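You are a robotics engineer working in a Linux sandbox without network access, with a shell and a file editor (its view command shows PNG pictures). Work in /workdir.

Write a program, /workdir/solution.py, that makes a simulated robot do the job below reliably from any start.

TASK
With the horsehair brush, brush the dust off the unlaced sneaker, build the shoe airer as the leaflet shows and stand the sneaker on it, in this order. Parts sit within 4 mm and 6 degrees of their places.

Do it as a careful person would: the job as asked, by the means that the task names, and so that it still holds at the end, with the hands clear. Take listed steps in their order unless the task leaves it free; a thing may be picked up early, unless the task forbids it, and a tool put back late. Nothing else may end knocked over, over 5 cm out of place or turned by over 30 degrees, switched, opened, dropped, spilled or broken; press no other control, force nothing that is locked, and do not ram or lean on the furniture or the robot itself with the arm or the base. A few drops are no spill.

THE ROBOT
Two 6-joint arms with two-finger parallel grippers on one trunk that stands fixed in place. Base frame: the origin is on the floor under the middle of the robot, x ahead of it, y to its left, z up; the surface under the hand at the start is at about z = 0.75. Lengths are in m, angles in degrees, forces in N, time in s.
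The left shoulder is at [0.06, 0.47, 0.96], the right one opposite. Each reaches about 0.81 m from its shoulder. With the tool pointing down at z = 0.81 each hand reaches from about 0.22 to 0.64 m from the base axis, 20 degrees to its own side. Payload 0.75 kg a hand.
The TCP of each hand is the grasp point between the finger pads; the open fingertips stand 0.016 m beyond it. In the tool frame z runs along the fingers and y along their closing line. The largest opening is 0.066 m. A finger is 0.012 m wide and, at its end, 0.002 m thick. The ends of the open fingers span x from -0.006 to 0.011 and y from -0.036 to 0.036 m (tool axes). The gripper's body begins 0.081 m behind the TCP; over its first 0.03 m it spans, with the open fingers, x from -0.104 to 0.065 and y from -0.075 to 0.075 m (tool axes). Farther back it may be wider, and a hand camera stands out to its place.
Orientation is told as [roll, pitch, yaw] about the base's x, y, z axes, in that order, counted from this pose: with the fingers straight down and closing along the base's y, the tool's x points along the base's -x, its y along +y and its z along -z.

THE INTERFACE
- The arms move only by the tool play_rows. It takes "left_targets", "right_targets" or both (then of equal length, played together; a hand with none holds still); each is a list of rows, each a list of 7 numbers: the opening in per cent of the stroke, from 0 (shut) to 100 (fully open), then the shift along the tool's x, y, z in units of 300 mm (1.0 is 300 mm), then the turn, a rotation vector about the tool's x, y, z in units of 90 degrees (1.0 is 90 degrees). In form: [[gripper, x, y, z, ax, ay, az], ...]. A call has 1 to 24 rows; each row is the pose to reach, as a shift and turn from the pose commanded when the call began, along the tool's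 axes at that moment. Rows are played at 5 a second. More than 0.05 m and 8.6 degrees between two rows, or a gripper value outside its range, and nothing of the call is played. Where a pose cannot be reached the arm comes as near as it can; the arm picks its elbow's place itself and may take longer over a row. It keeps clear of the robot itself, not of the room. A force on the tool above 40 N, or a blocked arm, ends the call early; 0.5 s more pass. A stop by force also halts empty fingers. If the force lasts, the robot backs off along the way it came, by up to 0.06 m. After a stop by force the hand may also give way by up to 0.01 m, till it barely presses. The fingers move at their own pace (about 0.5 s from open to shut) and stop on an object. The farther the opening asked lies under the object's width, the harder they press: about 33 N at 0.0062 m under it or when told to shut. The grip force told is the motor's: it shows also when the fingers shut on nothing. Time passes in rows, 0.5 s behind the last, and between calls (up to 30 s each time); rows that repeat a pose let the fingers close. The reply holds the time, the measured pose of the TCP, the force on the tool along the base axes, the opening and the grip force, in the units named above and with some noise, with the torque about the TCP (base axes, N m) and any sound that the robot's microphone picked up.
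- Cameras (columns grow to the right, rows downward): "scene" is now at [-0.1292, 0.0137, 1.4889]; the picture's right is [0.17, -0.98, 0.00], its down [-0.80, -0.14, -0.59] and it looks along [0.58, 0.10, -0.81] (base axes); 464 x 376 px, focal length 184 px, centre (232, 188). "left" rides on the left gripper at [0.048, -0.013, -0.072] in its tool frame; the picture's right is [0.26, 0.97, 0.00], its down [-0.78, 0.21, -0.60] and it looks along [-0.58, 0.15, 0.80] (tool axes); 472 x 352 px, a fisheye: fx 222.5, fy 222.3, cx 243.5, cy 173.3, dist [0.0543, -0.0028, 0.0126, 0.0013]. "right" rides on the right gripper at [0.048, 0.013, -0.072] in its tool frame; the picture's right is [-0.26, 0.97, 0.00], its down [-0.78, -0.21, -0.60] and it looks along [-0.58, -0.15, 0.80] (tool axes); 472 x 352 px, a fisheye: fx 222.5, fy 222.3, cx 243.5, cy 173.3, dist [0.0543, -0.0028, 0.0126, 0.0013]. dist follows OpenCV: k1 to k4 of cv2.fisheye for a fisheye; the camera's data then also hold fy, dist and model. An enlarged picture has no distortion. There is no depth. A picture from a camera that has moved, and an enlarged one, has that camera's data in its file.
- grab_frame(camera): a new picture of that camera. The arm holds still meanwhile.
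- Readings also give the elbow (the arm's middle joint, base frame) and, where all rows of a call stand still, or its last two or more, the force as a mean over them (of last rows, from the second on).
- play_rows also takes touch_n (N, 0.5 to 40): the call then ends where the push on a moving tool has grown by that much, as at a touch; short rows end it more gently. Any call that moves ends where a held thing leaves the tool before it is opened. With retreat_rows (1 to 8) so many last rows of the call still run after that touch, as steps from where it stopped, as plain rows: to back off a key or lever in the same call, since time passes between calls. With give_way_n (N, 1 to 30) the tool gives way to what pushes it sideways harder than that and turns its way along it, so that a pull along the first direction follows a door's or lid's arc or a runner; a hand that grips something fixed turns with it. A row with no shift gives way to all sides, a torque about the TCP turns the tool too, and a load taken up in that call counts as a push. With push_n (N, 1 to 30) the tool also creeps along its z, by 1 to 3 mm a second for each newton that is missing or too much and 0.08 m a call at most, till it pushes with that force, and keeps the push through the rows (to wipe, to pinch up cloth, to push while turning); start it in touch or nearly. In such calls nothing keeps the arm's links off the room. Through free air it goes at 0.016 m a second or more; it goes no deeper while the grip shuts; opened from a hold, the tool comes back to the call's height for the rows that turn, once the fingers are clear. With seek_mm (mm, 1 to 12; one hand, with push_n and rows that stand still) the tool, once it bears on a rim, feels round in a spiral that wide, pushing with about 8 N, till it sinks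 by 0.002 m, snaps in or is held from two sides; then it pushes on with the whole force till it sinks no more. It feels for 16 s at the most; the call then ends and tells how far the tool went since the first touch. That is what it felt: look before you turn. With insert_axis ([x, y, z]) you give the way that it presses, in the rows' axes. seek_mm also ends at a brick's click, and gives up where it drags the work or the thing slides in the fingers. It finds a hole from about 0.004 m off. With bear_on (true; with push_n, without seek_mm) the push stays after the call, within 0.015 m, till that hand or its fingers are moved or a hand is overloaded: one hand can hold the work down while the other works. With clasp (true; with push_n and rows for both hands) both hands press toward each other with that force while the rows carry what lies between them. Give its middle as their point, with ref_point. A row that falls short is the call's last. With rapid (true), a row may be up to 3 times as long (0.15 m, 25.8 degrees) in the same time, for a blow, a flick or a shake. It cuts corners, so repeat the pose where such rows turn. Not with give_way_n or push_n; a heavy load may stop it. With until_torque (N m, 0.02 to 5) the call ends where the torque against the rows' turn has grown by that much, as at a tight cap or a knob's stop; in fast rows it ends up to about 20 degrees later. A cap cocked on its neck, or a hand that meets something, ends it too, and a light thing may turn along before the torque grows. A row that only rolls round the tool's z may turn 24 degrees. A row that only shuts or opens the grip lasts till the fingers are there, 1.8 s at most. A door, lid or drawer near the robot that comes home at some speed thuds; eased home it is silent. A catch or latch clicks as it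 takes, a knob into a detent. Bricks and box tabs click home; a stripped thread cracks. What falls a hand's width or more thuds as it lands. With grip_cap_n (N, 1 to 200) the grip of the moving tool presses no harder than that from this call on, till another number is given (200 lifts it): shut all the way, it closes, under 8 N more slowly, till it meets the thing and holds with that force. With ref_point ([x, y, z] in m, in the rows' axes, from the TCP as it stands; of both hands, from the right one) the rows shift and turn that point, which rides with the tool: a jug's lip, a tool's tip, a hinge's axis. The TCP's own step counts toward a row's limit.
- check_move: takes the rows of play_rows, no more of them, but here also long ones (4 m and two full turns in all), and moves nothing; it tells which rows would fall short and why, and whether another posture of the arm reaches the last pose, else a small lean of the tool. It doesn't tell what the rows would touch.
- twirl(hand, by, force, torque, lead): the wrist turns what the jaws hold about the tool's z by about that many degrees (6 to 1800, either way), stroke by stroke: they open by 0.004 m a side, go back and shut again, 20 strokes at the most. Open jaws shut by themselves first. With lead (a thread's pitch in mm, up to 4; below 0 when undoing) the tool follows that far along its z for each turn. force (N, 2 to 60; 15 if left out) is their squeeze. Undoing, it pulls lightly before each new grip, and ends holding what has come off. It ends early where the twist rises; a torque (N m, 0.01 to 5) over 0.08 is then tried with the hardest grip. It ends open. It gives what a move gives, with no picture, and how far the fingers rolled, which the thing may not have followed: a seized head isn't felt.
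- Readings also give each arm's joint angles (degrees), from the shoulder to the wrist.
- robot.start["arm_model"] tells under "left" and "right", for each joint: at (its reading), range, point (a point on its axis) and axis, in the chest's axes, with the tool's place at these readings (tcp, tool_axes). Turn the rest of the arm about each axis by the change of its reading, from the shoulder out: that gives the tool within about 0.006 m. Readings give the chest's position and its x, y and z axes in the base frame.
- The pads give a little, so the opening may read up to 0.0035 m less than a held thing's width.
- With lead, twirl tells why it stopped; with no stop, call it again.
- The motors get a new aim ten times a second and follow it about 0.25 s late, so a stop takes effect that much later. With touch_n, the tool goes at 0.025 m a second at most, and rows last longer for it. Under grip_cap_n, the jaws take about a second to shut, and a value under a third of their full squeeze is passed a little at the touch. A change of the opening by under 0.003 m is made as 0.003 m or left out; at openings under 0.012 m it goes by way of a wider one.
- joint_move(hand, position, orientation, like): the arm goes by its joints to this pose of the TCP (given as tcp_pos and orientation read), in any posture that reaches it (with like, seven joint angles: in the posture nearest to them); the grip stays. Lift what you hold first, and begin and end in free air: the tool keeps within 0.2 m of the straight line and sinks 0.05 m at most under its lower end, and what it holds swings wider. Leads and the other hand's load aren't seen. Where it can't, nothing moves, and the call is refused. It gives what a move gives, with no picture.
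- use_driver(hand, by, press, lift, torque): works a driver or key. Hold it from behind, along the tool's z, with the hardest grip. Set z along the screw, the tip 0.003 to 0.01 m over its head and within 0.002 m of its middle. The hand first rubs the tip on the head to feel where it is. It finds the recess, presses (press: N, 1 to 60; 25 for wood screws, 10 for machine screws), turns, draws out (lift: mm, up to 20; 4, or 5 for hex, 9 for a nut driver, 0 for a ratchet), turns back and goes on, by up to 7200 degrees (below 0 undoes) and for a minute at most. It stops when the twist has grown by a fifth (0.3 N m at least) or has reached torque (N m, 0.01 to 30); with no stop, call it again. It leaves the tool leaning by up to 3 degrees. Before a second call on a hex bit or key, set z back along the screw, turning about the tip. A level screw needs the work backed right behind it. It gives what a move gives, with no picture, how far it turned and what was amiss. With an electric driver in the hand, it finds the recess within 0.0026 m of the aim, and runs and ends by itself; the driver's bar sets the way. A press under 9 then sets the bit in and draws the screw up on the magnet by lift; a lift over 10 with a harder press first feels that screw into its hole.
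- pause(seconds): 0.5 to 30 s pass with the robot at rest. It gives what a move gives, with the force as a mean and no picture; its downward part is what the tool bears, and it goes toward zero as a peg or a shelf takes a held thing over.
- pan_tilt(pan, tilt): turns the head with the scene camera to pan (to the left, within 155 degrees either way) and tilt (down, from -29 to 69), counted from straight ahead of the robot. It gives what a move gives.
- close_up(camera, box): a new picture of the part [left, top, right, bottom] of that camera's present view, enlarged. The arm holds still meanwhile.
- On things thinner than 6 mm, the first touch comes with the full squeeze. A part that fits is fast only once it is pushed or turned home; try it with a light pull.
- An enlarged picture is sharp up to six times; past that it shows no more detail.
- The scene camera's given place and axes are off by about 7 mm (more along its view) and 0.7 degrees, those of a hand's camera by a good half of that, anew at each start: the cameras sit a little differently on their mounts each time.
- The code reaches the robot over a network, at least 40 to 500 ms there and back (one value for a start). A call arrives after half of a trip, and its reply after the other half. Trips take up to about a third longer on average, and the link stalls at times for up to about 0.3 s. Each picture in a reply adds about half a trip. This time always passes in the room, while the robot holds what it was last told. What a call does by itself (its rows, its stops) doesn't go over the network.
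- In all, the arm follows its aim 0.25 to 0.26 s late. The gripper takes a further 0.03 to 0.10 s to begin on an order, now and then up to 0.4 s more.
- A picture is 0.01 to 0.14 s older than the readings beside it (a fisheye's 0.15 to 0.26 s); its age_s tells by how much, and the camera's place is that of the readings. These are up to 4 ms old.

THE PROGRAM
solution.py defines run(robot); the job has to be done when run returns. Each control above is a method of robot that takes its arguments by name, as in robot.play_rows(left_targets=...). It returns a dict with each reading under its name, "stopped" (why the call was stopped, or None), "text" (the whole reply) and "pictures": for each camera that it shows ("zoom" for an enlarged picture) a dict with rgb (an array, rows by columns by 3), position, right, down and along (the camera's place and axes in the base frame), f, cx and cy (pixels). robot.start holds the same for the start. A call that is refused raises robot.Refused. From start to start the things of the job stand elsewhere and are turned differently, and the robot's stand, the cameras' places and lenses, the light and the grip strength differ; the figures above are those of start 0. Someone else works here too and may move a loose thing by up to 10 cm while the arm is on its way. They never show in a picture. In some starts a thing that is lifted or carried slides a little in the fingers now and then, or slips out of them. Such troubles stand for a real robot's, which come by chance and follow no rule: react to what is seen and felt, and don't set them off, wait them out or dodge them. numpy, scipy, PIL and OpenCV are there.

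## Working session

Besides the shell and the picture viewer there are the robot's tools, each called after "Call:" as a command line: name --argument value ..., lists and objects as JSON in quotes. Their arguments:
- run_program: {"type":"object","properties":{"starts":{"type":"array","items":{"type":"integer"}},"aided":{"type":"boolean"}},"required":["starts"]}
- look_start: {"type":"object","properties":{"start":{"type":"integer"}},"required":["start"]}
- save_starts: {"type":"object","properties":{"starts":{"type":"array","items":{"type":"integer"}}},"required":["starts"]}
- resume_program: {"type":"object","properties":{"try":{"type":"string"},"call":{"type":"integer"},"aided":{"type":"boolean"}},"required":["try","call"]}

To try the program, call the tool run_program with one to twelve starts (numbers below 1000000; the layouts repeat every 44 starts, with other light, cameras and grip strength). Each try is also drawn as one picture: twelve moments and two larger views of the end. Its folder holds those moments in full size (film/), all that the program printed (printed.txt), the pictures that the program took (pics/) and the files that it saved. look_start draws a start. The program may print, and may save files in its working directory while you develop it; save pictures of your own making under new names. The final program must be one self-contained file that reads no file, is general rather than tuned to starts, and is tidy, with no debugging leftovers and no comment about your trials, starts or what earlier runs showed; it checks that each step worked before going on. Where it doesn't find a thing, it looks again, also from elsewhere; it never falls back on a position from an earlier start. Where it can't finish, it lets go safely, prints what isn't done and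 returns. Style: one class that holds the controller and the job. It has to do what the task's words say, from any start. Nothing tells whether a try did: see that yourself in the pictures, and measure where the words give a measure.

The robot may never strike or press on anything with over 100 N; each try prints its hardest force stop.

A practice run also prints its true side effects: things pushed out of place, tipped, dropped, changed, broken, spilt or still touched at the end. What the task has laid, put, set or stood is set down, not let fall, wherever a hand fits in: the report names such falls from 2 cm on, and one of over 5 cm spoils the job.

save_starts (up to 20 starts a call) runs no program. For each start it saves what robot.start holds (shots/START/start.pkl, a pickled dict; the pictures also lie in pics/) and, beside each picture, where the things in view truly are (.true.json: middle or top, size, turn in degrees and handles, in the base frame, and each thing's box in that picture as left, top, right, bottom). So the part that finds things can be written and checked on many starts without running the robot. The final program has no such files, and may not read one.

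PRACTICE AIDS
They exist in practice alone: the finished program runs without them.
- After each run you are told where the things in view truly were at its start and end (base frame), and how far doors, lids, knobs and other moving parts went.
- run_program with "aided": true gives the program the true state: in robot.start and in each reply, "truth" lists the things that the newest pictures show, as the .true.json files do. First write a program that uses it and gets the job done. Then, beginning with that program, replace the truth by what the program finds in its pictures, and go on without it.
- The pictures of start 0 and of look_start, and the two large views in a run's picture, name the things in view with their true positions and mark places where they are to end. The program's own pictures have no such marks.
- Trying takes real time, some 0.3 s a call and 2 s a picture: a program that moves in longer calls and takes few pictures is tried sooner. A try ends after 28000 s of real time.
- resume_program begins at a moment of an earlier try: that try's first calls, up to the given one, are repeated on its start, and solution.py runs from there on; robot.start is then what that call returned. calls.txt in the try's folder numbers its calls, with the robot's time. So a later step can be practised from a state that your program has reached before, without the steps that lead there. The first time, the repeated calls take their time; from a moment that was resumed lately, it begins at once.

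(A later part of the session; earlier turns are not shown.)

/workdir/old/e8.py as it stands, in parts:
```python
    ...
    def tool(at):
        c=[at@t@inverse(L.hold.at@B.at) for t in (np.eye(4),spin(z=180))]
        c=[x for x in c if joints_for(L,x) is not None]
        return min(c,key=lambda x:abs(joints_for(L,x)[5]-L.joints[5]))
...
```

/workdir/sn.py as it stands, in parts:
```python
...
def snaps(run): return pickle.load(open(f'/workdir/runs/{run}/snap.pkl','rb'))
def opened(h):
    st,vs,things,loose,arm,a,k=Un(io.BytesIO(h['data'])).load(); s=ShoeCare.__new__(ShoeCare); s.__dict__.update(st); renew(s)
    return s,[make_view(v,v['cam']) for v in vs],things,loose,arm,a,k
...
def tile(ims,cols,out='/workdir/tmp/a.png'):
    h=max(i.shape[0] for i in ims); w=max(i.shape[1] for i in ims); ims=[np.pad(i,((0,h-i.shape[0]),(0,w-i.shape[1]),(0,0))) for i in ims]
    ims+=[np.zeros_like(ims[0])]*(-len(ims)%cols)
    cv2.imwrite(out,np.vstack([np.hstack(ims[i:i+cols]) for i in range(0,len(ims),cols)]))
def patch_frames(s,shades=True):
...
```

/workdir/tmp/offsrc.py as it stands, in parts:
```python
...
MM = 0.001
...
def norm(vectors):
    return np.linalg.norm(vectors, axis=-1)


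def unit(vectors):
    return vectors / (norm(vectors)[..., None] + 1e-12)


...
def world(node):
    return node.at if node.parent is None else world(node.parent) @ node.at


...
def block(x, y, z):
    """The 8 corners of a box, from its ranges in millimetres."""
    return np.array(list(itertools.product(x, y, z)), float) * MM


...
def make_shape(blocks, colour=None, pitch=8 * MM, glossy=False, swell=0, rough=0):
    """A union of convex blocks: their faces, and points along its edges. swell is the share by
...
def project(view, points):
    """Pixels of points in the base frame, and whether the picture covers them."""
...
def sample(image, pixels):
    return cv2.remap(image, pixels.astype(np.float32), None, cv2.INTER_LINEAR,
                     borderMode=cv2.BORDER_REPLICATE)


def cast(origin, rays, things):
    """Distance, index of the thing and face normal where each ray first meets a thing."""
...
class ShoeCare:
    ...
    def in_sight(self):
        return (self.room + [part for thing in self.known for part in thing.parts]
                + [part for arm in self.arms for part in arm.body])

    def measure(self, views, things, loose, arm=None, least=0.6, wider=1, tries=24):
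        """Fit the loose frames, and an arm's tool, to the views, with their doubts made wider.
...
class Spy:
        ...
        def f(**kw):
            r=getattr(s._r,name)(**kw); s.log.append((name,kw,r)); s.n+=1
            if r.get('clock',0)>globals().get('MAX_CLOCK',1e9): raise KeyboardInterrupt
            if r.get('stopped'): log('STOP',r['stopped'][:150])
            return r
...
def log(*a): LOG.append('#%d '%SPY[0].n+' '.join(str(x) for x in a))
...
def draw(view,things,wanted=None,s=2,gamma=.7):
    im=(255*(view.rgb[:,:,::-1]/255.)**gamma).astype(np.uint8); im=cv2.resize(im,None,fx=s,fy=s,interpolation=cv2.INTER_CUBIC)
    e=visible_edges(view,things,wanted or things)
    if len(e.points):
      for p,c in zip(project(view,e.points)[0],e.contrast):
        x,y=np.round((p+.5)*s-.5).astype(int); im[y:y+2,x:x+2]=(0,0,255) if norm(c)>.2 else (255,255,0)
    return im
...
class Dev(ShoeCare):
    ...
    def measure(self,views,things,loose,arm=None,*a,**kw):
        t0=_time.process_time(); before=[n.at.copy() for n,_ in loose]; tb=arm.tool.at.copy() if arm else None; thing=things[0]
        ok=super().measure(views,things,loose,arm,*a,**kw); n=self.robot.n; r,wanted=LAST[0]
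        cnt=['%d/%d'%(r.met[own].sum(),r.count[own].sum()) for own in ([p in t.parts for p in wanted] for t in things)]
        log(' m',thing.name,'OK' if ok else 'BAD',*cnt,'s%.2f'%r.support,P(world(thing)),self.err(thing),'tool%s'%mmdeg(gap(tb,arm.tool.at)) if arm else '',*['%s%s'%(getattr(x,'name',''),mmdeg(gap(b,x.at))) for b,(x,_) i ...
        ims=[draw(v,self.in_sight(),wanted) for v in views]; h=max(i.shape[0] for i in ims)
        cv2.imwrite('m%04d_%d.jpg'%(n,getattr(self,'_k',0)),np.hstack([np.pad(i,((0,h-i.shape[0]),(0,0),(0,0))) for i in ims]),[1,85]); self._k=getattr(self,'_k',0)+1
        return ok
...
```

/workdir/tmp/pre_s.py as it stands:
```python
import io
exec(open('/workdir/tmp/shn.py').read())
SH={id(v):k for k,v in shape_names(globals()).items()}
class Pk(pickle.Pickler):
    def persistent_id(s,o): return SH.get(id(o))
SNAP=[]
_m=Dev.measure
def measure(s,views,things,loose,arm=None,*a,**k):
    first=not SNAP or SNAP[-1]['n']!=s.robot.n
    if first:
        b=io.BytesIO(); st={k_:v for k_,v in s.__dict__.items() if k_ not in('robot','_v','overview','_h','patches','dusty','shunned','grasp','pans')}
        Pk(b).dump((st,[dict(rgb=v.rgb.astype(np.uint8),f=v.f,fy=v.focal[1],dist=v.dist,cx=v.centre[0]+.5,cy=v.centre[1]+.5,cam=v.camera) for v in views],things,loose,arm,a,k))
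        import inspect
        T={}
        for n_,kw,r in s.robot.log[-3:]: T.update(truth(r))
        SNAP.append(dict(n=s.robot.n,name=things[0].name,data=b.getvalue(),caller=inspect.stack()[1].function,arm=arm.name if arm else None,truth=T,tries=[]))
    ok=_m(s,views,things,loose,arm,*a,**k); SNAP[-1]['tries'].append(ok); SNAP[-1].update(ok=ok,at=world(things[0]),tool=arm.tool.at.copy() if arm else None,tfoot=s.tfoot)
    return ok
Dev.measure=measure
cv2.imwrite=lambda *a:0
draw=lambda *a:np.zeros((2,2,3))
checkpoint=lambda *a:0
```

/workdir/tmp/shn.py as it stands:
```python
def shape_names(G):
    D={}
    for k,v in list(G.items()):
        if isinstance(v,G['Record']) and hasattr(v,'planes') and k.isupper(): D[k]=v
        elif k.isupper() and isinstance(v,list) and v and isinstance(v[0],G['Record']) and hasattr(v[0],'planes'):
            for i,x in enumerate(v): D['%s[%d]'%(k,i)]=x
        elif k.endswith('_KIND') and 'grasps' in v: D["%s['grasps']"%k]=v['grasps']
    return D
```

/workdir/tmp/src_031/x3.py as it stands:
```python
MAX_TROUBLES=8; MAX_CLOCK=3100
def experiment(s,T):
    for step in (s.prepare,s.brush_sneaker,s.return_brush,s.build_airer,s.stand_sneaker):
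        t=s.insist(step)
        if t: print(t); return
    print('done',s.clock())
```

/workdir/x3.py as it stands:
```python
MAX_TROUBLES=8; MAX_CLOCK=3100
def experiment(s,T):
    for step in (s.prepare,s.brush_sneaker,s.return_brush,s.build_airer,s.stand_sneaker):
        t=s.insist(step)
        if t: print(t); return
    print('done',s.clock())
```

View /workdir/tmp/a.png

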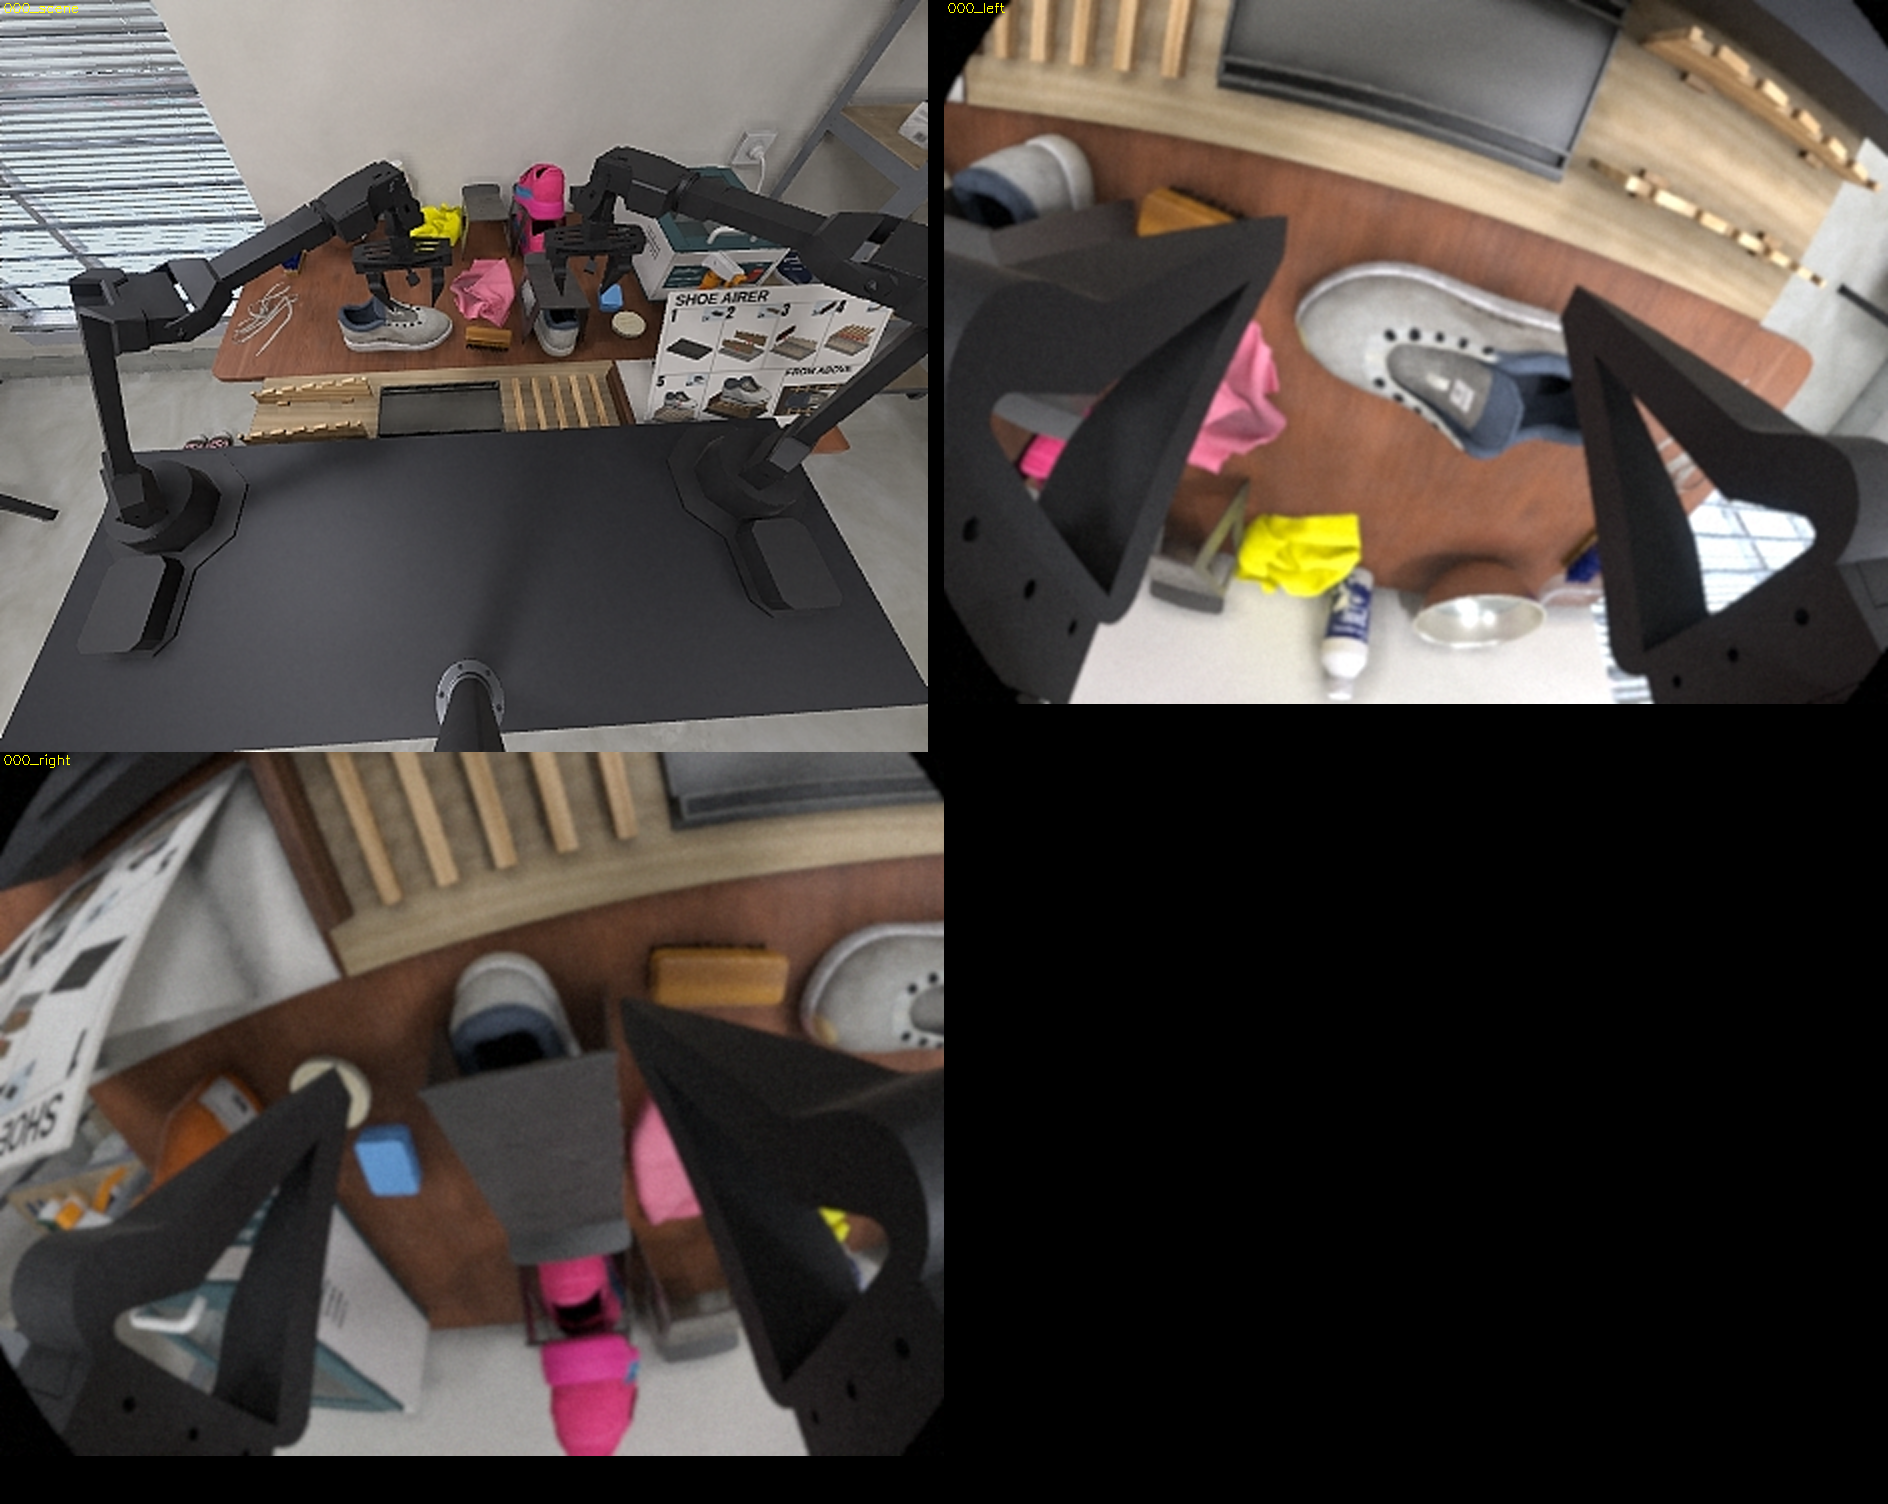

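```bash
cd /workdir; head -60 runs/031_start20/dev.txt | cut -c1-200; tail -60 runs/031_start20/dev.txt | cut -c1-200; cat replay.py; cat sn.py; cat tmp/rps.sh
```

```text
#0 CHECKPOINT prepare
#21  m foot OK 528/534 s0.88 (255 36 756.0 y0.1)   board[9.7 6.  0.  0.  0.  0.1] [-7.6 -1.5  7.8  0.8 -0.7 -0.1] 0.5s
#21 FIND slat
#22 FOUND (255 -306 756.0 y0.2) (255 -134 756.0 y0.3) (254 -220 756.0 y0.0) (254 -177 756.0 y0.2) (255 -263 756.0 y0.2)
#22 FIND heel stop
#23 FOUND (255 -350 756.0 y0.1)
#23 FIND brush
#24 FOUND (440 -83 750.0 y79.5)
#24 FIND sneaker
#25 FOUND (483 132 750.0 y-86.2)
#28  m foot OK 289/386 s0.76 (255 36 756.0 y0.1)  tool[-9.2  7.   4.9 -1.   3.8  4.4] 0.5s
#31  m foot OK 479/574 s0.83 (255 36 756.0 y0.1)  tool[-1.5  0.4 -0.4  0.   0.   0.1] 0.4s
#34  m foot OK 231/258 s0.83 (255 36 756.0 y0.1)  tool[-0.7  0.3 -0.3 -0.2  0.1 -0.1] 0.3s
#38  m foot OK 330/387 s0.82 (255 36 756.0 y0.1)  tool[-2.5 -7.   4.5 -2.5  0.8 -2.3] 0.4s
#41  m foot OK 496/594 s0.63 (255 36 756.0 y0.1)  tool[-0.4  0.6 -0.9 -0.1  0.7  0.4] 0.4s
#44  m foot OK 246/279 s0.89 (255 36 756.0 y0.1)  tool[-1.1  0.3  0.3 -0.1  0.1  0.1] 0.3s
#45 CHECKPOINT brush_sneaker
#46  m brush OK 132/136 s0.97 (440 -83 750.0 y79.7)   brush[-0.1  0.2  0.   0.   0.   0.2] 0.1s
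#46 PICK brush right cost 1.3 grasp [41.  0. 36.  0. -3.  0.] lean 0 t=83
#50  m brush OK 59/61 s0.97 (442 -83 750.0 y80.3)  tool[ 0.6 -0.1 -0.6  0.2 -0.1  0.2] brush[ 1.7 -0.3  0.   0.   0.   0.6] 0.2s
#53  m brush OK 63/66 s0.95 (441 -83 750.0 y80.5)  tool[-0.4 -0.2 -0.2  0.2 -0.  -0.1] brush[-0.2  0.3 -0.  -0.   0.   0.2] 0.2s
#57  picked w=37.7
#61  m brush OK 117/122 s0.97 (208 -293 893.8 y56.3)  tool[-2.4  0.1 -1.7 -0.1  0.2 -0.1] [ 0.5  0.  -1.4  0.6  0.8 -0.4] 0.2s
#62  m sneaker OK 216/362 s0.52 (482 132 750.0 y-86.4)   sneaker[-0.2  0.1  0.   0.   0.  -0.2] 0.2s
#62 PICK sneaker left cost 13.1 grasp [-65.  35.  79.   9.  -9.   8.] lean 0 t=108
#65  m sneaker OK 216/355 s0.56 (482 132 750.0 y-86.4)  tool[-2.6  1.9 -1.6  0.   0.1  0.1] sneaker[ 0.  -0.1  0.   0.1 -0.1  0. ] 0.2s
#68  m sneaker OK 220/345 s0.61 (482 132 750.0 y-86.3)  tool[-0.3  0.  -0.5  0.  -0.  -0. ] sneaker[-0.   0.1  0.   0.  -0.   0. ] 0.2s
#72  picked w=7.3
#74  m sneaker OK 208/324 s0.62 (484 135 775.1 y-85.7)  tool[ 0.7  1.   0.9 -0.1 -0.1  0. ] [-0.5  0.1 -0.7 -1.7  0.1 -0.9] 0.2s
#74 STATION 0 cost 2.2 (355 136 848.9 y65.5) 2s
#79  m sneaker OK 158/231 s0.61 (359 139 850.7 y66.4)  tool[ 0.1  0.7  0.3 -0.1 -0.1  0.1] [ 0.3 -0.1 -1.5  0.3  0.2 -0.4] 0.2s
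#88  m brush OK 117/125 s0.95 (212 -289 899.5 y56.5)  tool[-0.4 -0.  -0.   0.1  0.1  0.1] [ 0.7  0.1 -0.4  1.1 -1.4  0. ] 0.3s
#89  m sneaker OK 158/233 s0.60 (359 140 851.7 y66.6)  tool[-0.1 -0.1 -0.2 -0.1 -0.1  0.1] [ 0.3 -0.  -0.3 -0.3 -0.1 -0.2] 0.2s
#89 CLEAN 0 gain 0.026 [26.] [64] holds [ 0. -0. -4. -2.  0. -1.] [-1.  0. -6.  2. -1. -0.] t=164
#89 STATION 1 cost 2.3 (355 136 852.2 y67.1) 3s
#93  m sneaker OK 170/247 s0.59 (349 129 847.8 y67.4)  tool[ 0.1 -0.  -0.5 -0.2 -0.1 -0. ] [-0.7 -0.  -0.6 -0.2  3.4  0.4] 0.2s
#102  m brush OK 116/125 s0.93 (213 -286 898.1 y56.9)  tool[-0.4  0.3  0.1  0.1  0.1  0.2] [ 0.2  0.1 -0.2  1.1 -1.1 -0.1] 0.3s
#103  m sneaker OK 171/244 s0.65 (352 130 848.2 y68.1)  tool[ 0.1  0.1 -0.3 -0.  -0.1  0. ] [ 0.1 -0.  -0.2 -0.2 -0.  -0.1] 0.3s
#103 CLEAN 1 gain 0.043 [43.] [64] holds [-0. -0. -5. -2.  4. -1.] [-1.  0. -7.  3. -2. -0.] t=197
#103 STATION 2 cost 1.7 (285 -4 851.4 y-4.6) 1s
#107  m sneaker OK 153/201 s0.80 (287 -6 852.9 y-6.0)  tool[ 0.7 -0.4  0.4  0.1  0.   0. ] [-0.8  0.  -1.   0.3 -0.4  1.4] 0.3s
#116  m brush OK 119/126 s0.96 (214 -284 898.0 y56.2)  tool[-0.2 -0.5  0.2  0.1 -0.  -0.1] [-0.1  0.1 -0.3  0.5 -0.6  0.1] 0.3s
#117  m sneaker OK 151/201 s0.79 (288 -5 853.8 y-5.7)  tool[ 0.1 -0.2  0.4  0.   0.  -0. ] [ 0.5  0.  -0.1 -0.1  0.   0.1] 0.3s
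#117 CLEAN 2 gain 0.032 [32.] [64] holds [-1. -0. -6. -2.  3.  0.] [-1.  0. -7.  3. -3. -0.] t=229
#117 STATION 3 cost 1.3 (355 136 823.0 y8.7) 1s
#121  m sneaker OK 122/172 s0.75 (351 136 819.4 y8.6)  tool[ 0.4 -0.2 -0.2  0.1  0.   0.1] [ 0.1  0.2  0.2  0.5  0.5 -0.3] 0.2s
#130  m brush OK 120/128 s0.92 (213 -288 893.9 y56.1)  tool[ 0.1  0.3 -0.3  0.   0.2  0.1] [ 0.6  0.1 -0.2  0.9 -0.8 -0.1] 0.3s
#131  m sneaker OK 128/171 s0.78 (352 136 820.2 y8.7)  tool[ 0.1  0.1 -0.   0.1  0.   0. ] [0.1 0.2 0.1 0.2 0.  0. ] 0.3s
#131 CLEAN 3 gain 0.029 [29.] [64] holds [-1.  0. -6. -1.  4.  0.] [-0.  0. -7.  4. -3. -0.] t=259
#131 STATION 4 cost 2.3 (355 -4 831.1 y-36.2) 2s
#135  m sneaker OK 194/270 s0.69 (352 -3 831.1 y-36.7)  tool[ 0.1  0.1 -0.4 -0.   0.   0. ] [ 0.5  0.   0.3 -0.1  0.3 -0.3] 0.3s
#144  m brush OK 118/125 s0.95 (217 -288 898.2 y56.6)  tool[-0.3  0.1 -0.1  0.2 -0.1  0.2] [ 0.1  0.1 -0.1  1.6 -0.4 -0. ] 0.3s
#145  m sneaker OK 194/271 s0.65 (354 -3 831.9 y-36.6)  tool[ 0.2  0.  -0.2 -0.   0.  -0. ] [ 0.   0.   0.1 -0.   0.   0.2] 0.3s
#154  m brush OK 120/129 s0.95 (214 -289 893.9 y56.3)  tool[-0.2 -0.1  0.1  0.   0.1  0.2] [ 0.3  0.1 -0.1  0.5 -0.8 -0.1] 0.3s
#155  m sneaker OK 202/270 s0.73 (354 -3 831.8 y-36.4)  tool[ 0.2 -0.1 -0.2  0.   0.   0. ] [-0.2  0.  -0.  -0.   0.2 -0.2] 0.2s
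#155 CLEAN 4 gain 0.024 [23.  1.] [64 64] holds [-0.  0. -6. -2.  4. -0.] [ 0.  0. -7.  6. -4. -0.] t=316
#155 STATION 5 cost 2.4 (355 -4 846.1 y-50.1) 1s
#159  m sneaker OK 212/325 s0.65 (353 -7 847.2 y-50.6)  tool[-0.1 -0.6  0.  -0.  -0.  -0. ] [-1.  -0.   0.1 -0.3 -0.2  0.2] 0.3s
#168  m brush OK 117/126 s0.94 (212 -289 895.9 y56.2)  tool[ 0.2  0.3 -0.2  0.   0.2  0. ] [ 0.3  0.1 -0.2 -0.4 -0.1 -0.1] 0.3s
#169  m sneaker OK 214/325 s0.65 (356 -7 847.9 y-50.3)  tool[-0.   0.2  0.  -0.  -0.  -0. ] [ 0.1  0.  -0.2 -0.1 -0.1  0.2] 0.3s
#702  m slat OK 58/60 s0.69 (255 -134 756.0 y0.2)   slat[-0.1  0.   0.   0.   0.   0. ] 0.1s
#703  m slat OK 59/59 s1.00 (255 -220 756.0 y0.1)   slat[ 0.2  0.   0.   0.   0.  -0. ] 0.1s
#704  m slat OK 60/60 s1.00 (255 -177 756.0 y0.1)   slat[-0. -0.  0.  0.  0.  0.] 0.1s
#705  m slat OK 59/59 s1.00 (255 -263 756.0 y0.2)   slat[ 0. -0.  0.  0.  0.  0.] 0.1s
#706  m heel stop OK 63/64 s0.99 (256 -350 756.0 y0.1)   heel stop[-0.  0.  0.  0.  0.  0.] 0.1s
#707  m brush OK 127/135 s0.91 (446 -82 750.0 y78.8)   brush[ 0.  0. -0. -0. -0. -0.] 0.1s
#708  m sneaker OK 201/372 s0.41 (449 256 750.0 y-92.2)   sneaker[-0.   0.1  0.   0.   0.  -0. ] 0.1s
#709  m foot OK 334/336 s0.93 (255 36 756.0 y0.1)   foot[ 0. -0.  0.  0.  0. -0.] 0.1s
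#710  m side OK 145/158 s0.92 (205 311 756.0 y0.1)   side[ 0. -0.  0.  0.  0.  0.] 0.1s
#710 TROUBLE RuntimeError('no hand can take the side where it is to go') carry<bring<install<build_airer t=1386
#710 CHECKPOINT t5
#710 RECOVER
#711  m foot OK 331/334 s0.93 (255 36 756.0 y0.1)   foot[ 0.  0.  0.  0.  0. -0.] 0.1s
#712  m side OK 145/158 s0.92 (205 311 756.0 y0.1)   side[-0.  0.  0.  0.  0.  0.] 0.1s
#713  m side OK 171/199 s0.79 (313 36 760.0 y0.1)   side[ 0.  -0.1  0.   0.   0.   0. ] 0.1s
#714  m slat OK 59/59 s1.00 (255 -306 756.0 y0.2)   slat[-0.2 -0.   0.   0.   0.   0. ] 0.1s
#715  m slat OK 60/60 s1.00 (255 -134 756.0 y0.2)   slat[ 0. -0.  0.  0.  0. -0.] 0.1s
#716  m slat OK 59/59 s1.00 (255 -220 756.0 y0.2)   slat[-0.2 -0.   0.   0.   0.   0. ] 0.1s
#717  m slat OK 60/60 s1.00 (255 -177 756.0 y0.1)   slat[ 0.1 -0.   0.   0.   0.   0. ] 0.1s
#718  m slat OK 59/59 s1.00 (255 -263 756.0 y0.2)   slat[-0.  0.  0.  0.  0. -0.] 0.1s
#719  m heel stop OK 63/64 s0.99 (256 -350 756.0 y0.1)   heel stop[ 0.  0.  0.  0.  0. -0.] 0.1s
#720  m brush OK 131/135 s0.94 (446 -82 750.0 y78.8)   brush[-0. -0.  0.  0.  0.  0.] 0.1s
#721  m sneaker OK 198/372 s0.40 (449 256 750.0 y-92.2)   sneaker[-0. -0.  0.  0.  0.  0.] 0.1s
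#722  m foot OK 334/336 s0.92 (255 36 756.0 y0.1)   foot[-0.  0.  0.  0.  0.  0.] 0.1s
#723  m side OK 145/158 s0.92 (205 311 756.0 y0.1)   side[ 0. -0.  0.  0.  0. -0.] 0.1s
#723 TROUBLE RuntimeError('no hand can take the side where it is to go') carry<bring<install<build_airer t=1386
#723 CHECKPOINT t6
#723 RECOVER
#724  m foot OK 334/336 s0.93 (255 36 756.0 y0.1)   foot[-0. -0.  0.  0.  0.  0.] 0.1s
#725  m side OK 145/158 s0.92 (205 311 756.0 y0.2)   side[-0.  0.  0.  0.  0.  0.] 0.1s
#726  m side OK 171/199 s0.79 (313 36 760.0 y0.1)   side[-0.   0.1  0.   0.   0.  -0. ] 0.1s
#727  m slat OK 59/59 s1.00 (255 -306 756.0 y0.2)   slat[ 0.2  0.   0.   0.   0.  -0. ] 0.1s
#728  m slat OK 60/60 s1.00 (255 -134 756.0 y0.2)   slat[0.1 0.  0.  0.  0.  0. ] 0.1s
#729  m slat OK 59/59 s1.00 (255 -220 756.0 y0.1)   slat[ 0.2 -0.   0.   0.   0.  -0. ] 0.1s
#730  m slat OK 60/60 s1.00 (255 -177 756.0 y0.1)   slat[-0.1  0.   0.   0.   0.   0. ] 0.1s
#731  m slat OK 59/59 s1.00 (255 -263 756.0 y0.2)   slat[ 0. -0.  0.  0.  0.  0.] 0.1s
#732  m heel stop OK 63/64 s0.99 (256 -350 756.0 y0.1)   heel stop[-0. -0.  0.  0.  0.  0.] 0.1s
#733  m brush OK 128/135 s0.94 (446 -82 750.0 y78.7)   brush[-0.  -0.   0.  -0.  -0.  -0.1] 0.1s
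#734  m sneaker OK 201/372 s0.40 (449 256 750.0 y-92.2)   sneaker[ 0.  0.  0.  0.  0. -0.] 0.1s
#735  m foot OK 332/336 s0.93 (255 36 756.0 y0.1)   foot[ 0. -0.  0.  0.  0. -0.] 0.1s
#736  m side OK 145/158 s0.92 (205 311 756.0 y0.1)   side[ 0. -0.  0.  0.  0. -0.] 0.1s
#736 TROUBLE RuntimeError('no hand can take the side where it is to go') carry<bring<install<build_airer t=1386
#736 CHECKPOINT t7
#736 RECOVER
#737  m foot OK 332/336 s0.93 (255 36 756.0 y0.1)   foot[-0. -0.  0.  0.  0. -0.] 0.2s
#738  m side OK 146/158 s0.92 (205 311 756.0 y0.2)   side[-0. -0.  0.  0.  0.  0.] 0.1s
#739  m side OK 171/199 s0.79 (313 36 760.0 y0.1)   side[-0.  0.  0.  0.  0.  0.] 0.2s
#740  m slat OK 59/59 s1.00 (255 -306 756.0 y0.2)   slat[-0.1 -0.   0.   0.   0.  -0. ] 0.1s
#741  m slat OK 60/60 s1.00 (255 -134 756.0 y0.2)   slat[-0.1 -0.   0.   0.   0.   0. ] 0.1s
#742  m slat OK 59/59 s1.00 (255 -220 756.0 y0.2)   slat[-0.3  0.   0.   0.   0.   0. ] 0.1s
#743  m slat OK 60/60 s1.00 (255 -177 756.0 y0.1)   slat[-0. -0.  0.  0.  0. -0.] 0.1s
#744  m slat OK 59/59 s1.00 (255 -263 756.0 y0.2)   slat[ 0.  0.  0.  0.  0. -0.] 0.1s
#745  m heel stop OK 63/64 s0.99 (256 -350 756.0 y0.1)   heel stop[-0.  0.  0.  0.  0.  0.] 0.1s
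#746  m brush OK 128/135 s0.94 (446 -82 750.0 y78.8)   brush[ 0.  0. -0.  0.  0.  0.] 0.1s
#747  m sneaker OK 197/373 s0.40 (449 256 750.0 y-92.2)   sneaker[ 0.  -0.1  0.   0.   0.   0. ] 0.1s
#748  m foot OK 334/336 s0.93 (255 36 756.0 y0.1)   foot[ 0. -0.  0.  0.  0. -0.] 0.1s
#749  m side OK 145/158 s0.92 (205 311 756.0 y0.1)   side[ 0.  0.  0.  0.  0. -0.] 0.1s
#749 TROUBLE RuntimeError('no hand can take the side where it is to go') carry<bring<install<build_airer t=1386
#749 CHECKPOINT t8
#749 CHECKPOINT end
# replay.py run exp [snippet]: feed a run's logged replies to the present code
import sys,pickle,glob,os
run_,exp=sys.argv[1:3]
src=''.join(open(f).read() for f in sorted(glob.glob(os.environ.get('SRC','/workdir/src')+'/[a-y]_*.py')))+open('/workdir/wrap.py').read()+open('/workdir/'+exp).read()
open('/workdir/tmp/replayed.py','w').write(src); exec(compile(src,'/workdir/tmp/replayed.py','exec'))
LG=pickle.load(open(f'/workdir/runs/{run_}/log.pkl','rb'))
class End(Exception): pass
class Fake:
    Refused=KeyError
    def __init__(s): s.start=LG[0][2]; s.i=0
    def __getattr__(s,name):
        def f(**kw):
            s.i+=1
            if s.i>=len(LG) or s.i>STOP or LG[s.i][0]!=name: raise End('log ends/diverges at %d: %s'%(s.i,name))
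            return LG[s.i][2]
        return f
STOP=int(os.environ.get('STOP',1e9))
RP='/workdir/tmp/rp'+run_[-3:]; os.makedirs(RP,exist_ok=True); os.chdir(RP); [os.remove(f) for f in glob.glob('*')]
if os.environ.get('PRE'): exec(os.environ['PRE'])
spy=SPY[0]=Spy(Fake()); s=Dev(spy)
try: experiment(s,truth(LG[0][2]))
except (End,KeyboardInterrupt) as e: print(e)
except Exception: print(traceback.format_exc()[-900:])
print('\n'.join(LOG[-int(os.environ.get('N',30)):]))
if len(sys.argv)>3: exec(sys.argv[3])
from ld import *
import io
exec(open('/workdir/tmp/shn.py').read())
NAMES=shape_names(globals())
class Un(pickle.Unpickler):
    def persistent_load(s,k): return NAMES[k]
def snaps(run): return pickle.load(open(f'/workdir/runs/{run}/snap.pkl','rb'))
def opened(h):
    st,vs,things,loose,arm,a,k=Un(io.BytesIO(h['data'])).load(); s=ShoeCare.__new__(ShoeCare); s.__dict__.update(st); renew(s)
    return s,[make_view(v,v['cam']) for v in vs],things,loose,arm,a,k
def terr(s,h,thing):
    T=h['truth'].get(TN[thing.name]); tf=h['tfoot']
    if not T or not tf: return np.full(3,np.nan)
    c=apply(world(thing),(thing.corners.min(0)+thing.corners.max(0))/2)-world(s.foot)[:3,3]+(0,0,BOARD_TOP); f=np.r_[tf['centre'][:2],0]
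    return min((c-(np.array(t['centre'])-f) for t in T),key=norm)/MM
def overlay(s,v,arm=None,sc=2):
    return draw(v,s.in_sight(),[p for o in s.known for p in o.parts]+(arm.fingers if arm else []),sc)
def tile(ims,cols,out='/workdir/tmp/a.png'):
    h=max(i.shape[0] for i in ims); w=max(i.shape[1] for i in ims); ims=[np.pad(i,((0,h-i.shape[0]),(0,w-i.shape[1]),(0,0))) for i in ims]
    ims+=[np.zeros_like(ims[0])]*(-len(ims)%cols)
    cv2.imwrite(out,np.vstack([np.hstack(ims[i:i+cols]) for i in range(0,len(ims),cols)]))
def patch_frames(s,shades=True):
    seen=set()
    def walk(o):
        if id(o) in seen: return
        seen.add(id(o))
        if isinstance(o,Record):
            if hasattr(o,'parent') and not hasattr(o,'shades'): o.shades=False
            for v in o.__dict__.values(): walk(v)
        elif isinstance(o,(list,tuple)):
            for v in o: walk(v)
    walk(list(s.__dict__.values()))
    for a in s.arms: a.hold.shades=shades
#!/bin/bash
# rps.sh run : snapshots of every measure call -> runs/run/snap.pkl
cd /workdir; v=${1:0:3}; SRC=/workdir/tmp/src_$v N=1 PRE="$(cat tmp/pre_s.py)" ./py replay.py $1 tmp/src_$v/x3.py "pickle.dump(SNAP,open('/workdir/runs/$1/snap.pkl','wb')); print(len(SNAP))" 2>&1 | tail -3 | cut -c1-200
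```

```bash
cd /workdir; cat tmp/pre_s.py; (time tmp/rps.sh 031_start20) 2>&1 | tail -5
```

```text
import io
exec(open('/workdir/tmp/shn.py').read())
SH={id(v):k for k,v in shape_names(globals()).items()}
class Pk(pickle.Pickler):
    def persistent_id(s,o): return SH.get(id(o))
SNAP=[]
_m=Dev.measure
def measure(s,views,things,loose,arm=None,*a,**k):
    first=not SNAP or SNAP[-1]['n']!=s.robot.n
    if first:
        b=io.BytesIO(); st={k_:v for k_,v in s.__dict__.items() if k_ not in('robot','_v','overview','_h','patches','dusty','shunned','grasp','pans')}
        Pk(b).dump((st,[dict(rgb=v.rgb.astype(np.uint8),f=v.f,fy=v.focal[1],dist=v.dist,cx=v.centre[0]+.5,cy=v.centre[1]+.5,cam=v.camera) for v in views],things,loose,arm,a,k))
        import inspect
        T={}
        for n_,kw,r in s.robot.log[-3:]: T.update(truth(r))
        SNAP.append(dict(n=s.robot.n,name=things[0].name,data=b.getvalue(),caller=inspect.stack()[1].function,arm=arm.name if arm else None,truth=T,tries=[]))
    ok=_m(s,views,things,loose,arm,*a,**k); SNAP[-1]['tries'].append(ok); SNAP[-1].update(ok=ok,at=world(things[0]),tool=arm.tool.at.copy() if arm else None,tfoot=s.tfoot)
    return ok
Dev.measure=measure
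cv2.imwrite=lambda *a:0
draw=lambda *a:np.zeros((2,2,3))
checkpoint=lambda *a:0
231

real	2m4.048s
user	2m38.351s
sys	0m0.400s
```

```bash
cd /workdir; cat > tmp/pl.py <<'E'
from sn import *
S=snaps('031_start20'); ims=[]
print([(h['n'],h['name'],h['arm'],h['caller']) for h in S if h['n']<46 or 600<h['n']<660])
for h in S:
    if h['n'] in (21,28,31,34,38,41,44) or (h['name']=='side' and h['arm']):
        s,vs,things,loose,arm,a,k=opened(h)
        if arm: arm.tool.at=h['tool']; print(h['n'],(arm.errors[-3:]/MM).round(1))
        if h['n']==21: s.measure(vs,things,loose,arm,*a,**k)
        s.room[1].shape=make_shape([block((-300, 178), (-600, 600), (770, 842))], pitch=6 * MM)
        ims.append(draw(vs[0 if arm else 1],s.in_sight(),[s.room[1],s.foot,s.board],1,.5))
tile(ims,4)
E
./py tmp/pl.py
```

```text
[(21, 'foot', None, 'survey'), (28, 'foot', 'left', 'calibrate_arm'), (31, 'foot', 'left', 'calibrate_arm'), (34, 'foot', 'left', 'calibrate_arm'), (38, 'foot', 'right', 'calibrate_arm'), (41, 'foot', 'right', 'calibrate_arm'), (44, 'foot', 'right', 'calibrate_arm'), (601, 'sneaker', 'left', 'watch_load'), (604, 'sneaker', 'left', 'watch_load'), (607, 'sneaker', 'left', 'watch_load'), (611, 'sneaker', None, '<genexpr>'), (616, 'brush', 'right', 'watch_load'), (620, 'brush', 'right', 'watch_load'), (624, 'brush', 'right', 'watch_load'), (629, 'brush', None, '<genexpr>'), (630, 'foot', None, '<genexpr>'), (631, 'side', None, '<genexpr>'), (634, 'side', 'left', '<genexpr>'), (637, 'side', 'left', '<genexpr>'), (645, 'side', 'left', 'watch_load'), (649, 'side', 'left', 'watch_load'), (653, 'side', 'left', 'watch_load'), (657, 'side', None, '<genexpr>'), (658, 'side', None, '<genexpr>'), (659, 'foot', None, '<genexpr>')]
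28 [0. 0. 0.]
31 [-1.6  5.6  2.2]
34 [-2.   3.8  2.3]
38 [0. 0. 0.]
41 [-1.4  2.3  4.8]
44 [4.4 1.  3.2]
634 [-6.2  0.4  3.4]
637 [-4.8  0.6  2. ]
645 [-4.8  0.9  1.3]
649 [-4.9  2.6  1.1]
653 [-5.   2.7  1. ]
```

View /workdir/tmp/a.png

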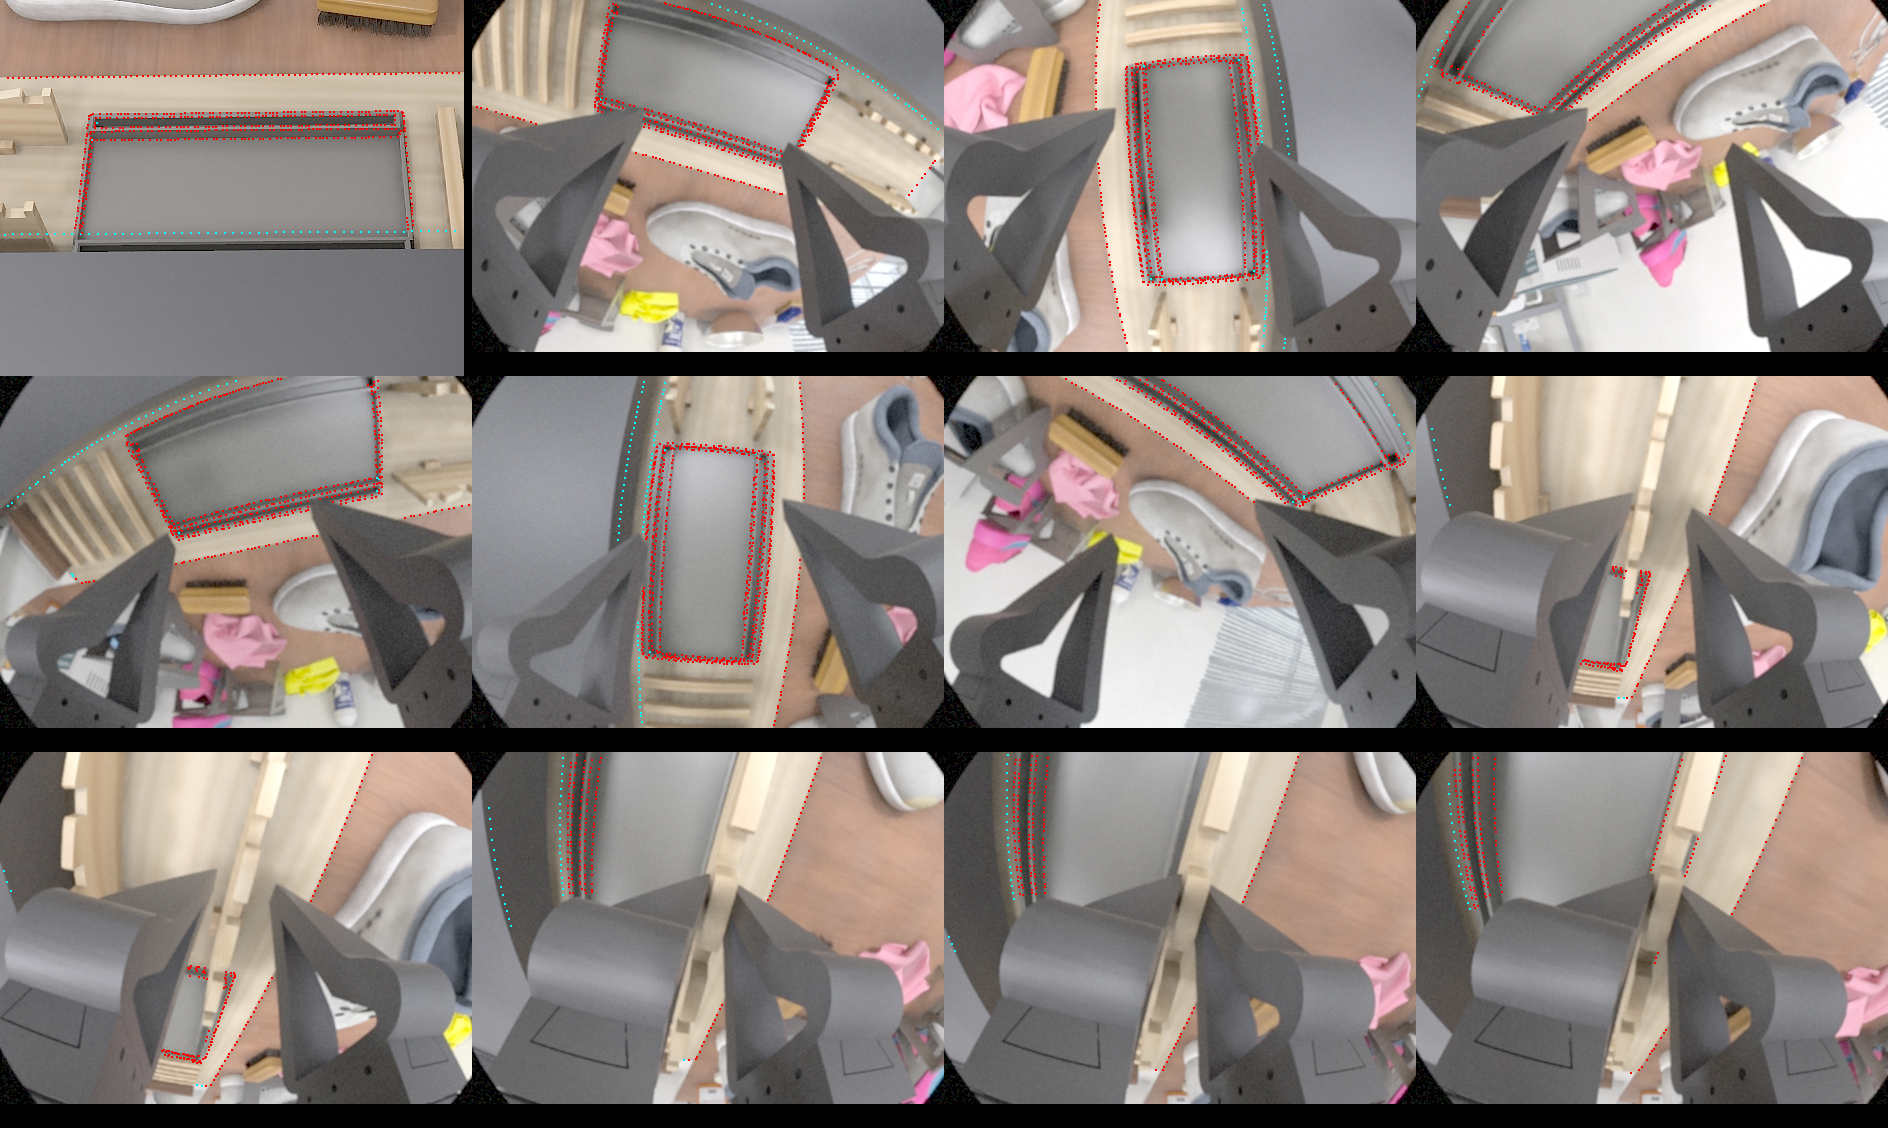

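```bash
cd /workdir; cat > tmp/pl2.py <<'E'
from sn import *
def rays(run,ns=None):
    S=snaps(run); out=[]
    for h in S:
        if h['caller'] in ('survey','calibrate_arm') or (h['name']=='side' and h['arm']):
            if not h['ok']: continue
            s,vs,things,loose,arm,a,k=opened(h); patch_frames(s)
            if arm: arm.tool.at=h['tool']
            else: s.measure(vs,things,loose,arm,*a,**k)
            v=vs[0 if arm else 1]; eye=world(v.camera)[:3,3]; f=world(s.foot)[:3,3]
            tf=h['tfoot']['centre'][0] if h['tfoot'] else .265
            # profile: mean gradient along lines x=const at z=.84
            xs=np.arange(.12,.24,.0005); ys=np.linspace(-.3,.4,141)
            for z in (.84,):
                Pn=np.stack(np.broadcast_arrays(xs[:,None],ys[None],z),-1); px,ok=project(v,Pn)
                d,idx,_=cast(eye,unit(Pn[len(xs)//2]-eye),[p for a_ in s.arms for p in a_.body]+[p for t in s.known if arm and t is arm.held for p in t.parts]); 
                good=ok[len(xs)//2-40:len(xs)//2+20].all(0)&(idx<0)
                if good.sum()<8: continue
                val=np.log(sample(v.rgb,px)[:,good]+10); g=np.median(norm(val[4:]-val[:-4]),axis=1); 
                pk=[i for i in range(1,len(g)-1) if g[i]>=g[i-1] and g[i]>g[i+1] and g[i]>.03]; pk=sorted(sorted(pk,key=lambda i:-g[i])[:3])
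                print(run,h['n'],'eye',((eye+(tf-f[0],0,0))/MM).round(),good.sum(),[(round((xs[i+2]+tf-f[0])/MM,1),round(g[i],2)) for i in pk])
for r in sys.argv[1:]: rays(r)
E
./py tmp/pl2.py 031_start20 030_start97 030_start100 030_start107 2>&1 | sed 's/np.float[0-9]*//g'
```

```text
031_start20 21 eye [-128.   -1. 1497.] 64 [((175.2), (2.36)), ((180.2), (1.37)), ((182.2), (1.06))]
031_start20 28 eye [ 210.   29. 1016.] 41 [((210.7), (0.34)), ((211.7), (0.41)), ((218.2), (0.29))]
031_start20 31 eye [ 260.   34. 1011.] 31 [((179.7), (0.84)), ((200.2), (0.58)), ((218.7), (0.75))]
031_start20 38 eye [203.  48. 998.] 47 [((178.2), (0.14)), ((185.7), (0.25)), ((196.7), (0.18))]
031_start20 41 eye [ 263.   44. 1022.] 33 [((180.2), (0.98)), ((218.7), (0.71)), ((221.2), (0.45))]
031_start20 645 eye [306.  76. 943.] 12 [((181.7), (1.1)), ((228.2), (0.31)), ((233.2), (0.35))]
030_start97 17 eye [-176.    1. 1487.] 60 [((165.2), (0.98)), ((168.2), (0.88)), ((174.7), (0.8))]
030_start97 25 eye [ 310.   42. 1023.] 41 [((181.2), (0.88)), ((213.2), (1.4)), ((228.7), (0.9))]
030_start97 32 eye [ 315.   36. 1010.] 36 [((180.7), (1.14)), ((215.2), (1.83)), ((229.7), (1.16))]
030_start97 702 eye [350. 375. 944.] 8 [((182.0), (0.58)), ((223.5), (0.09)), ((226.5), (0.08))]
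030_start97 710 eye [354.  92. 950.] 26 [((186.5), (0.57)), ((204.5), (0.04)), ((207.5), (0.04))]
030_start97 713 eye [358.  91. 920.] 16 [((190.6), (0.44)), ((205.1), (0.04)), ((228.1), (0.05))]
030_start97 723 eye [251. 371. 952.] 17 [((176.3), (1.13)), ((202.3), (0.78)), ((218.3), (0.95))]
030_start97 725 eye [247. 368. 927.] 14 [((176.3), (1.29)), ((204.8), (1.39)), ((219.3), (1.01))]
030_start97 731 eye [239.  89. 948.] 19 [((179.3), (1.19)), ((200.3), (1.28)), ((215.3), (1.38))]
030_start97 734 eye [242.  87. 922.] 19 [((180.2), (1.33)), ((214.7), (0.78)), ((219.7), (1.26))]
030_start97 737 eye [242.  89. 888.] 9 [((183.1), (1.53)), ((209.1), (0.15)), ((211.1), (0.14))]
030_start100 17 eye [-186.   -1. 1497.] 61 [((147.8), (1.44)), ((163.3), (1.33)), ((174.3), (1.62))]
030_start100 25 eye [ 312.  186. 1007.] 38 [((180.8), (1.07)), ((215.3), (1.9)), ((229.8), (1.16))]
030_start100 30 eye [ 208.   82. 1018.] 36 [((185.3), (1.21)), ((193.8), (1.27)), ((201.3), (1.08))]
030_start100 32 eye [ 308.  166. 1010.] 37 [((181.3), (1.13)), ((214.3), (2.09)), ((228.8), (1.36))]
030_start107 25 eye [ 407.   48. 1024.] 29 [((182.7), (0.88)), ((225.7), (0.11)), ((234.2), (0.12))]
030_start107 32 eye [ 408.   39. 1021.] 55 [((184.2), (0.62)), ((209.2), (0.04)), ((235.7), (0.04))]
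030_start107 702 eye [460. 102. 951.] 11 [((190.0), (0.39)), ((191.0), (0.36)), ((208.5), (0.1))]
030_start107 723 eye [344.  86. 958.] 13 [((184.1), (0.9)), ((215.6), (0.15)), ((238.1), (2.08))]
```

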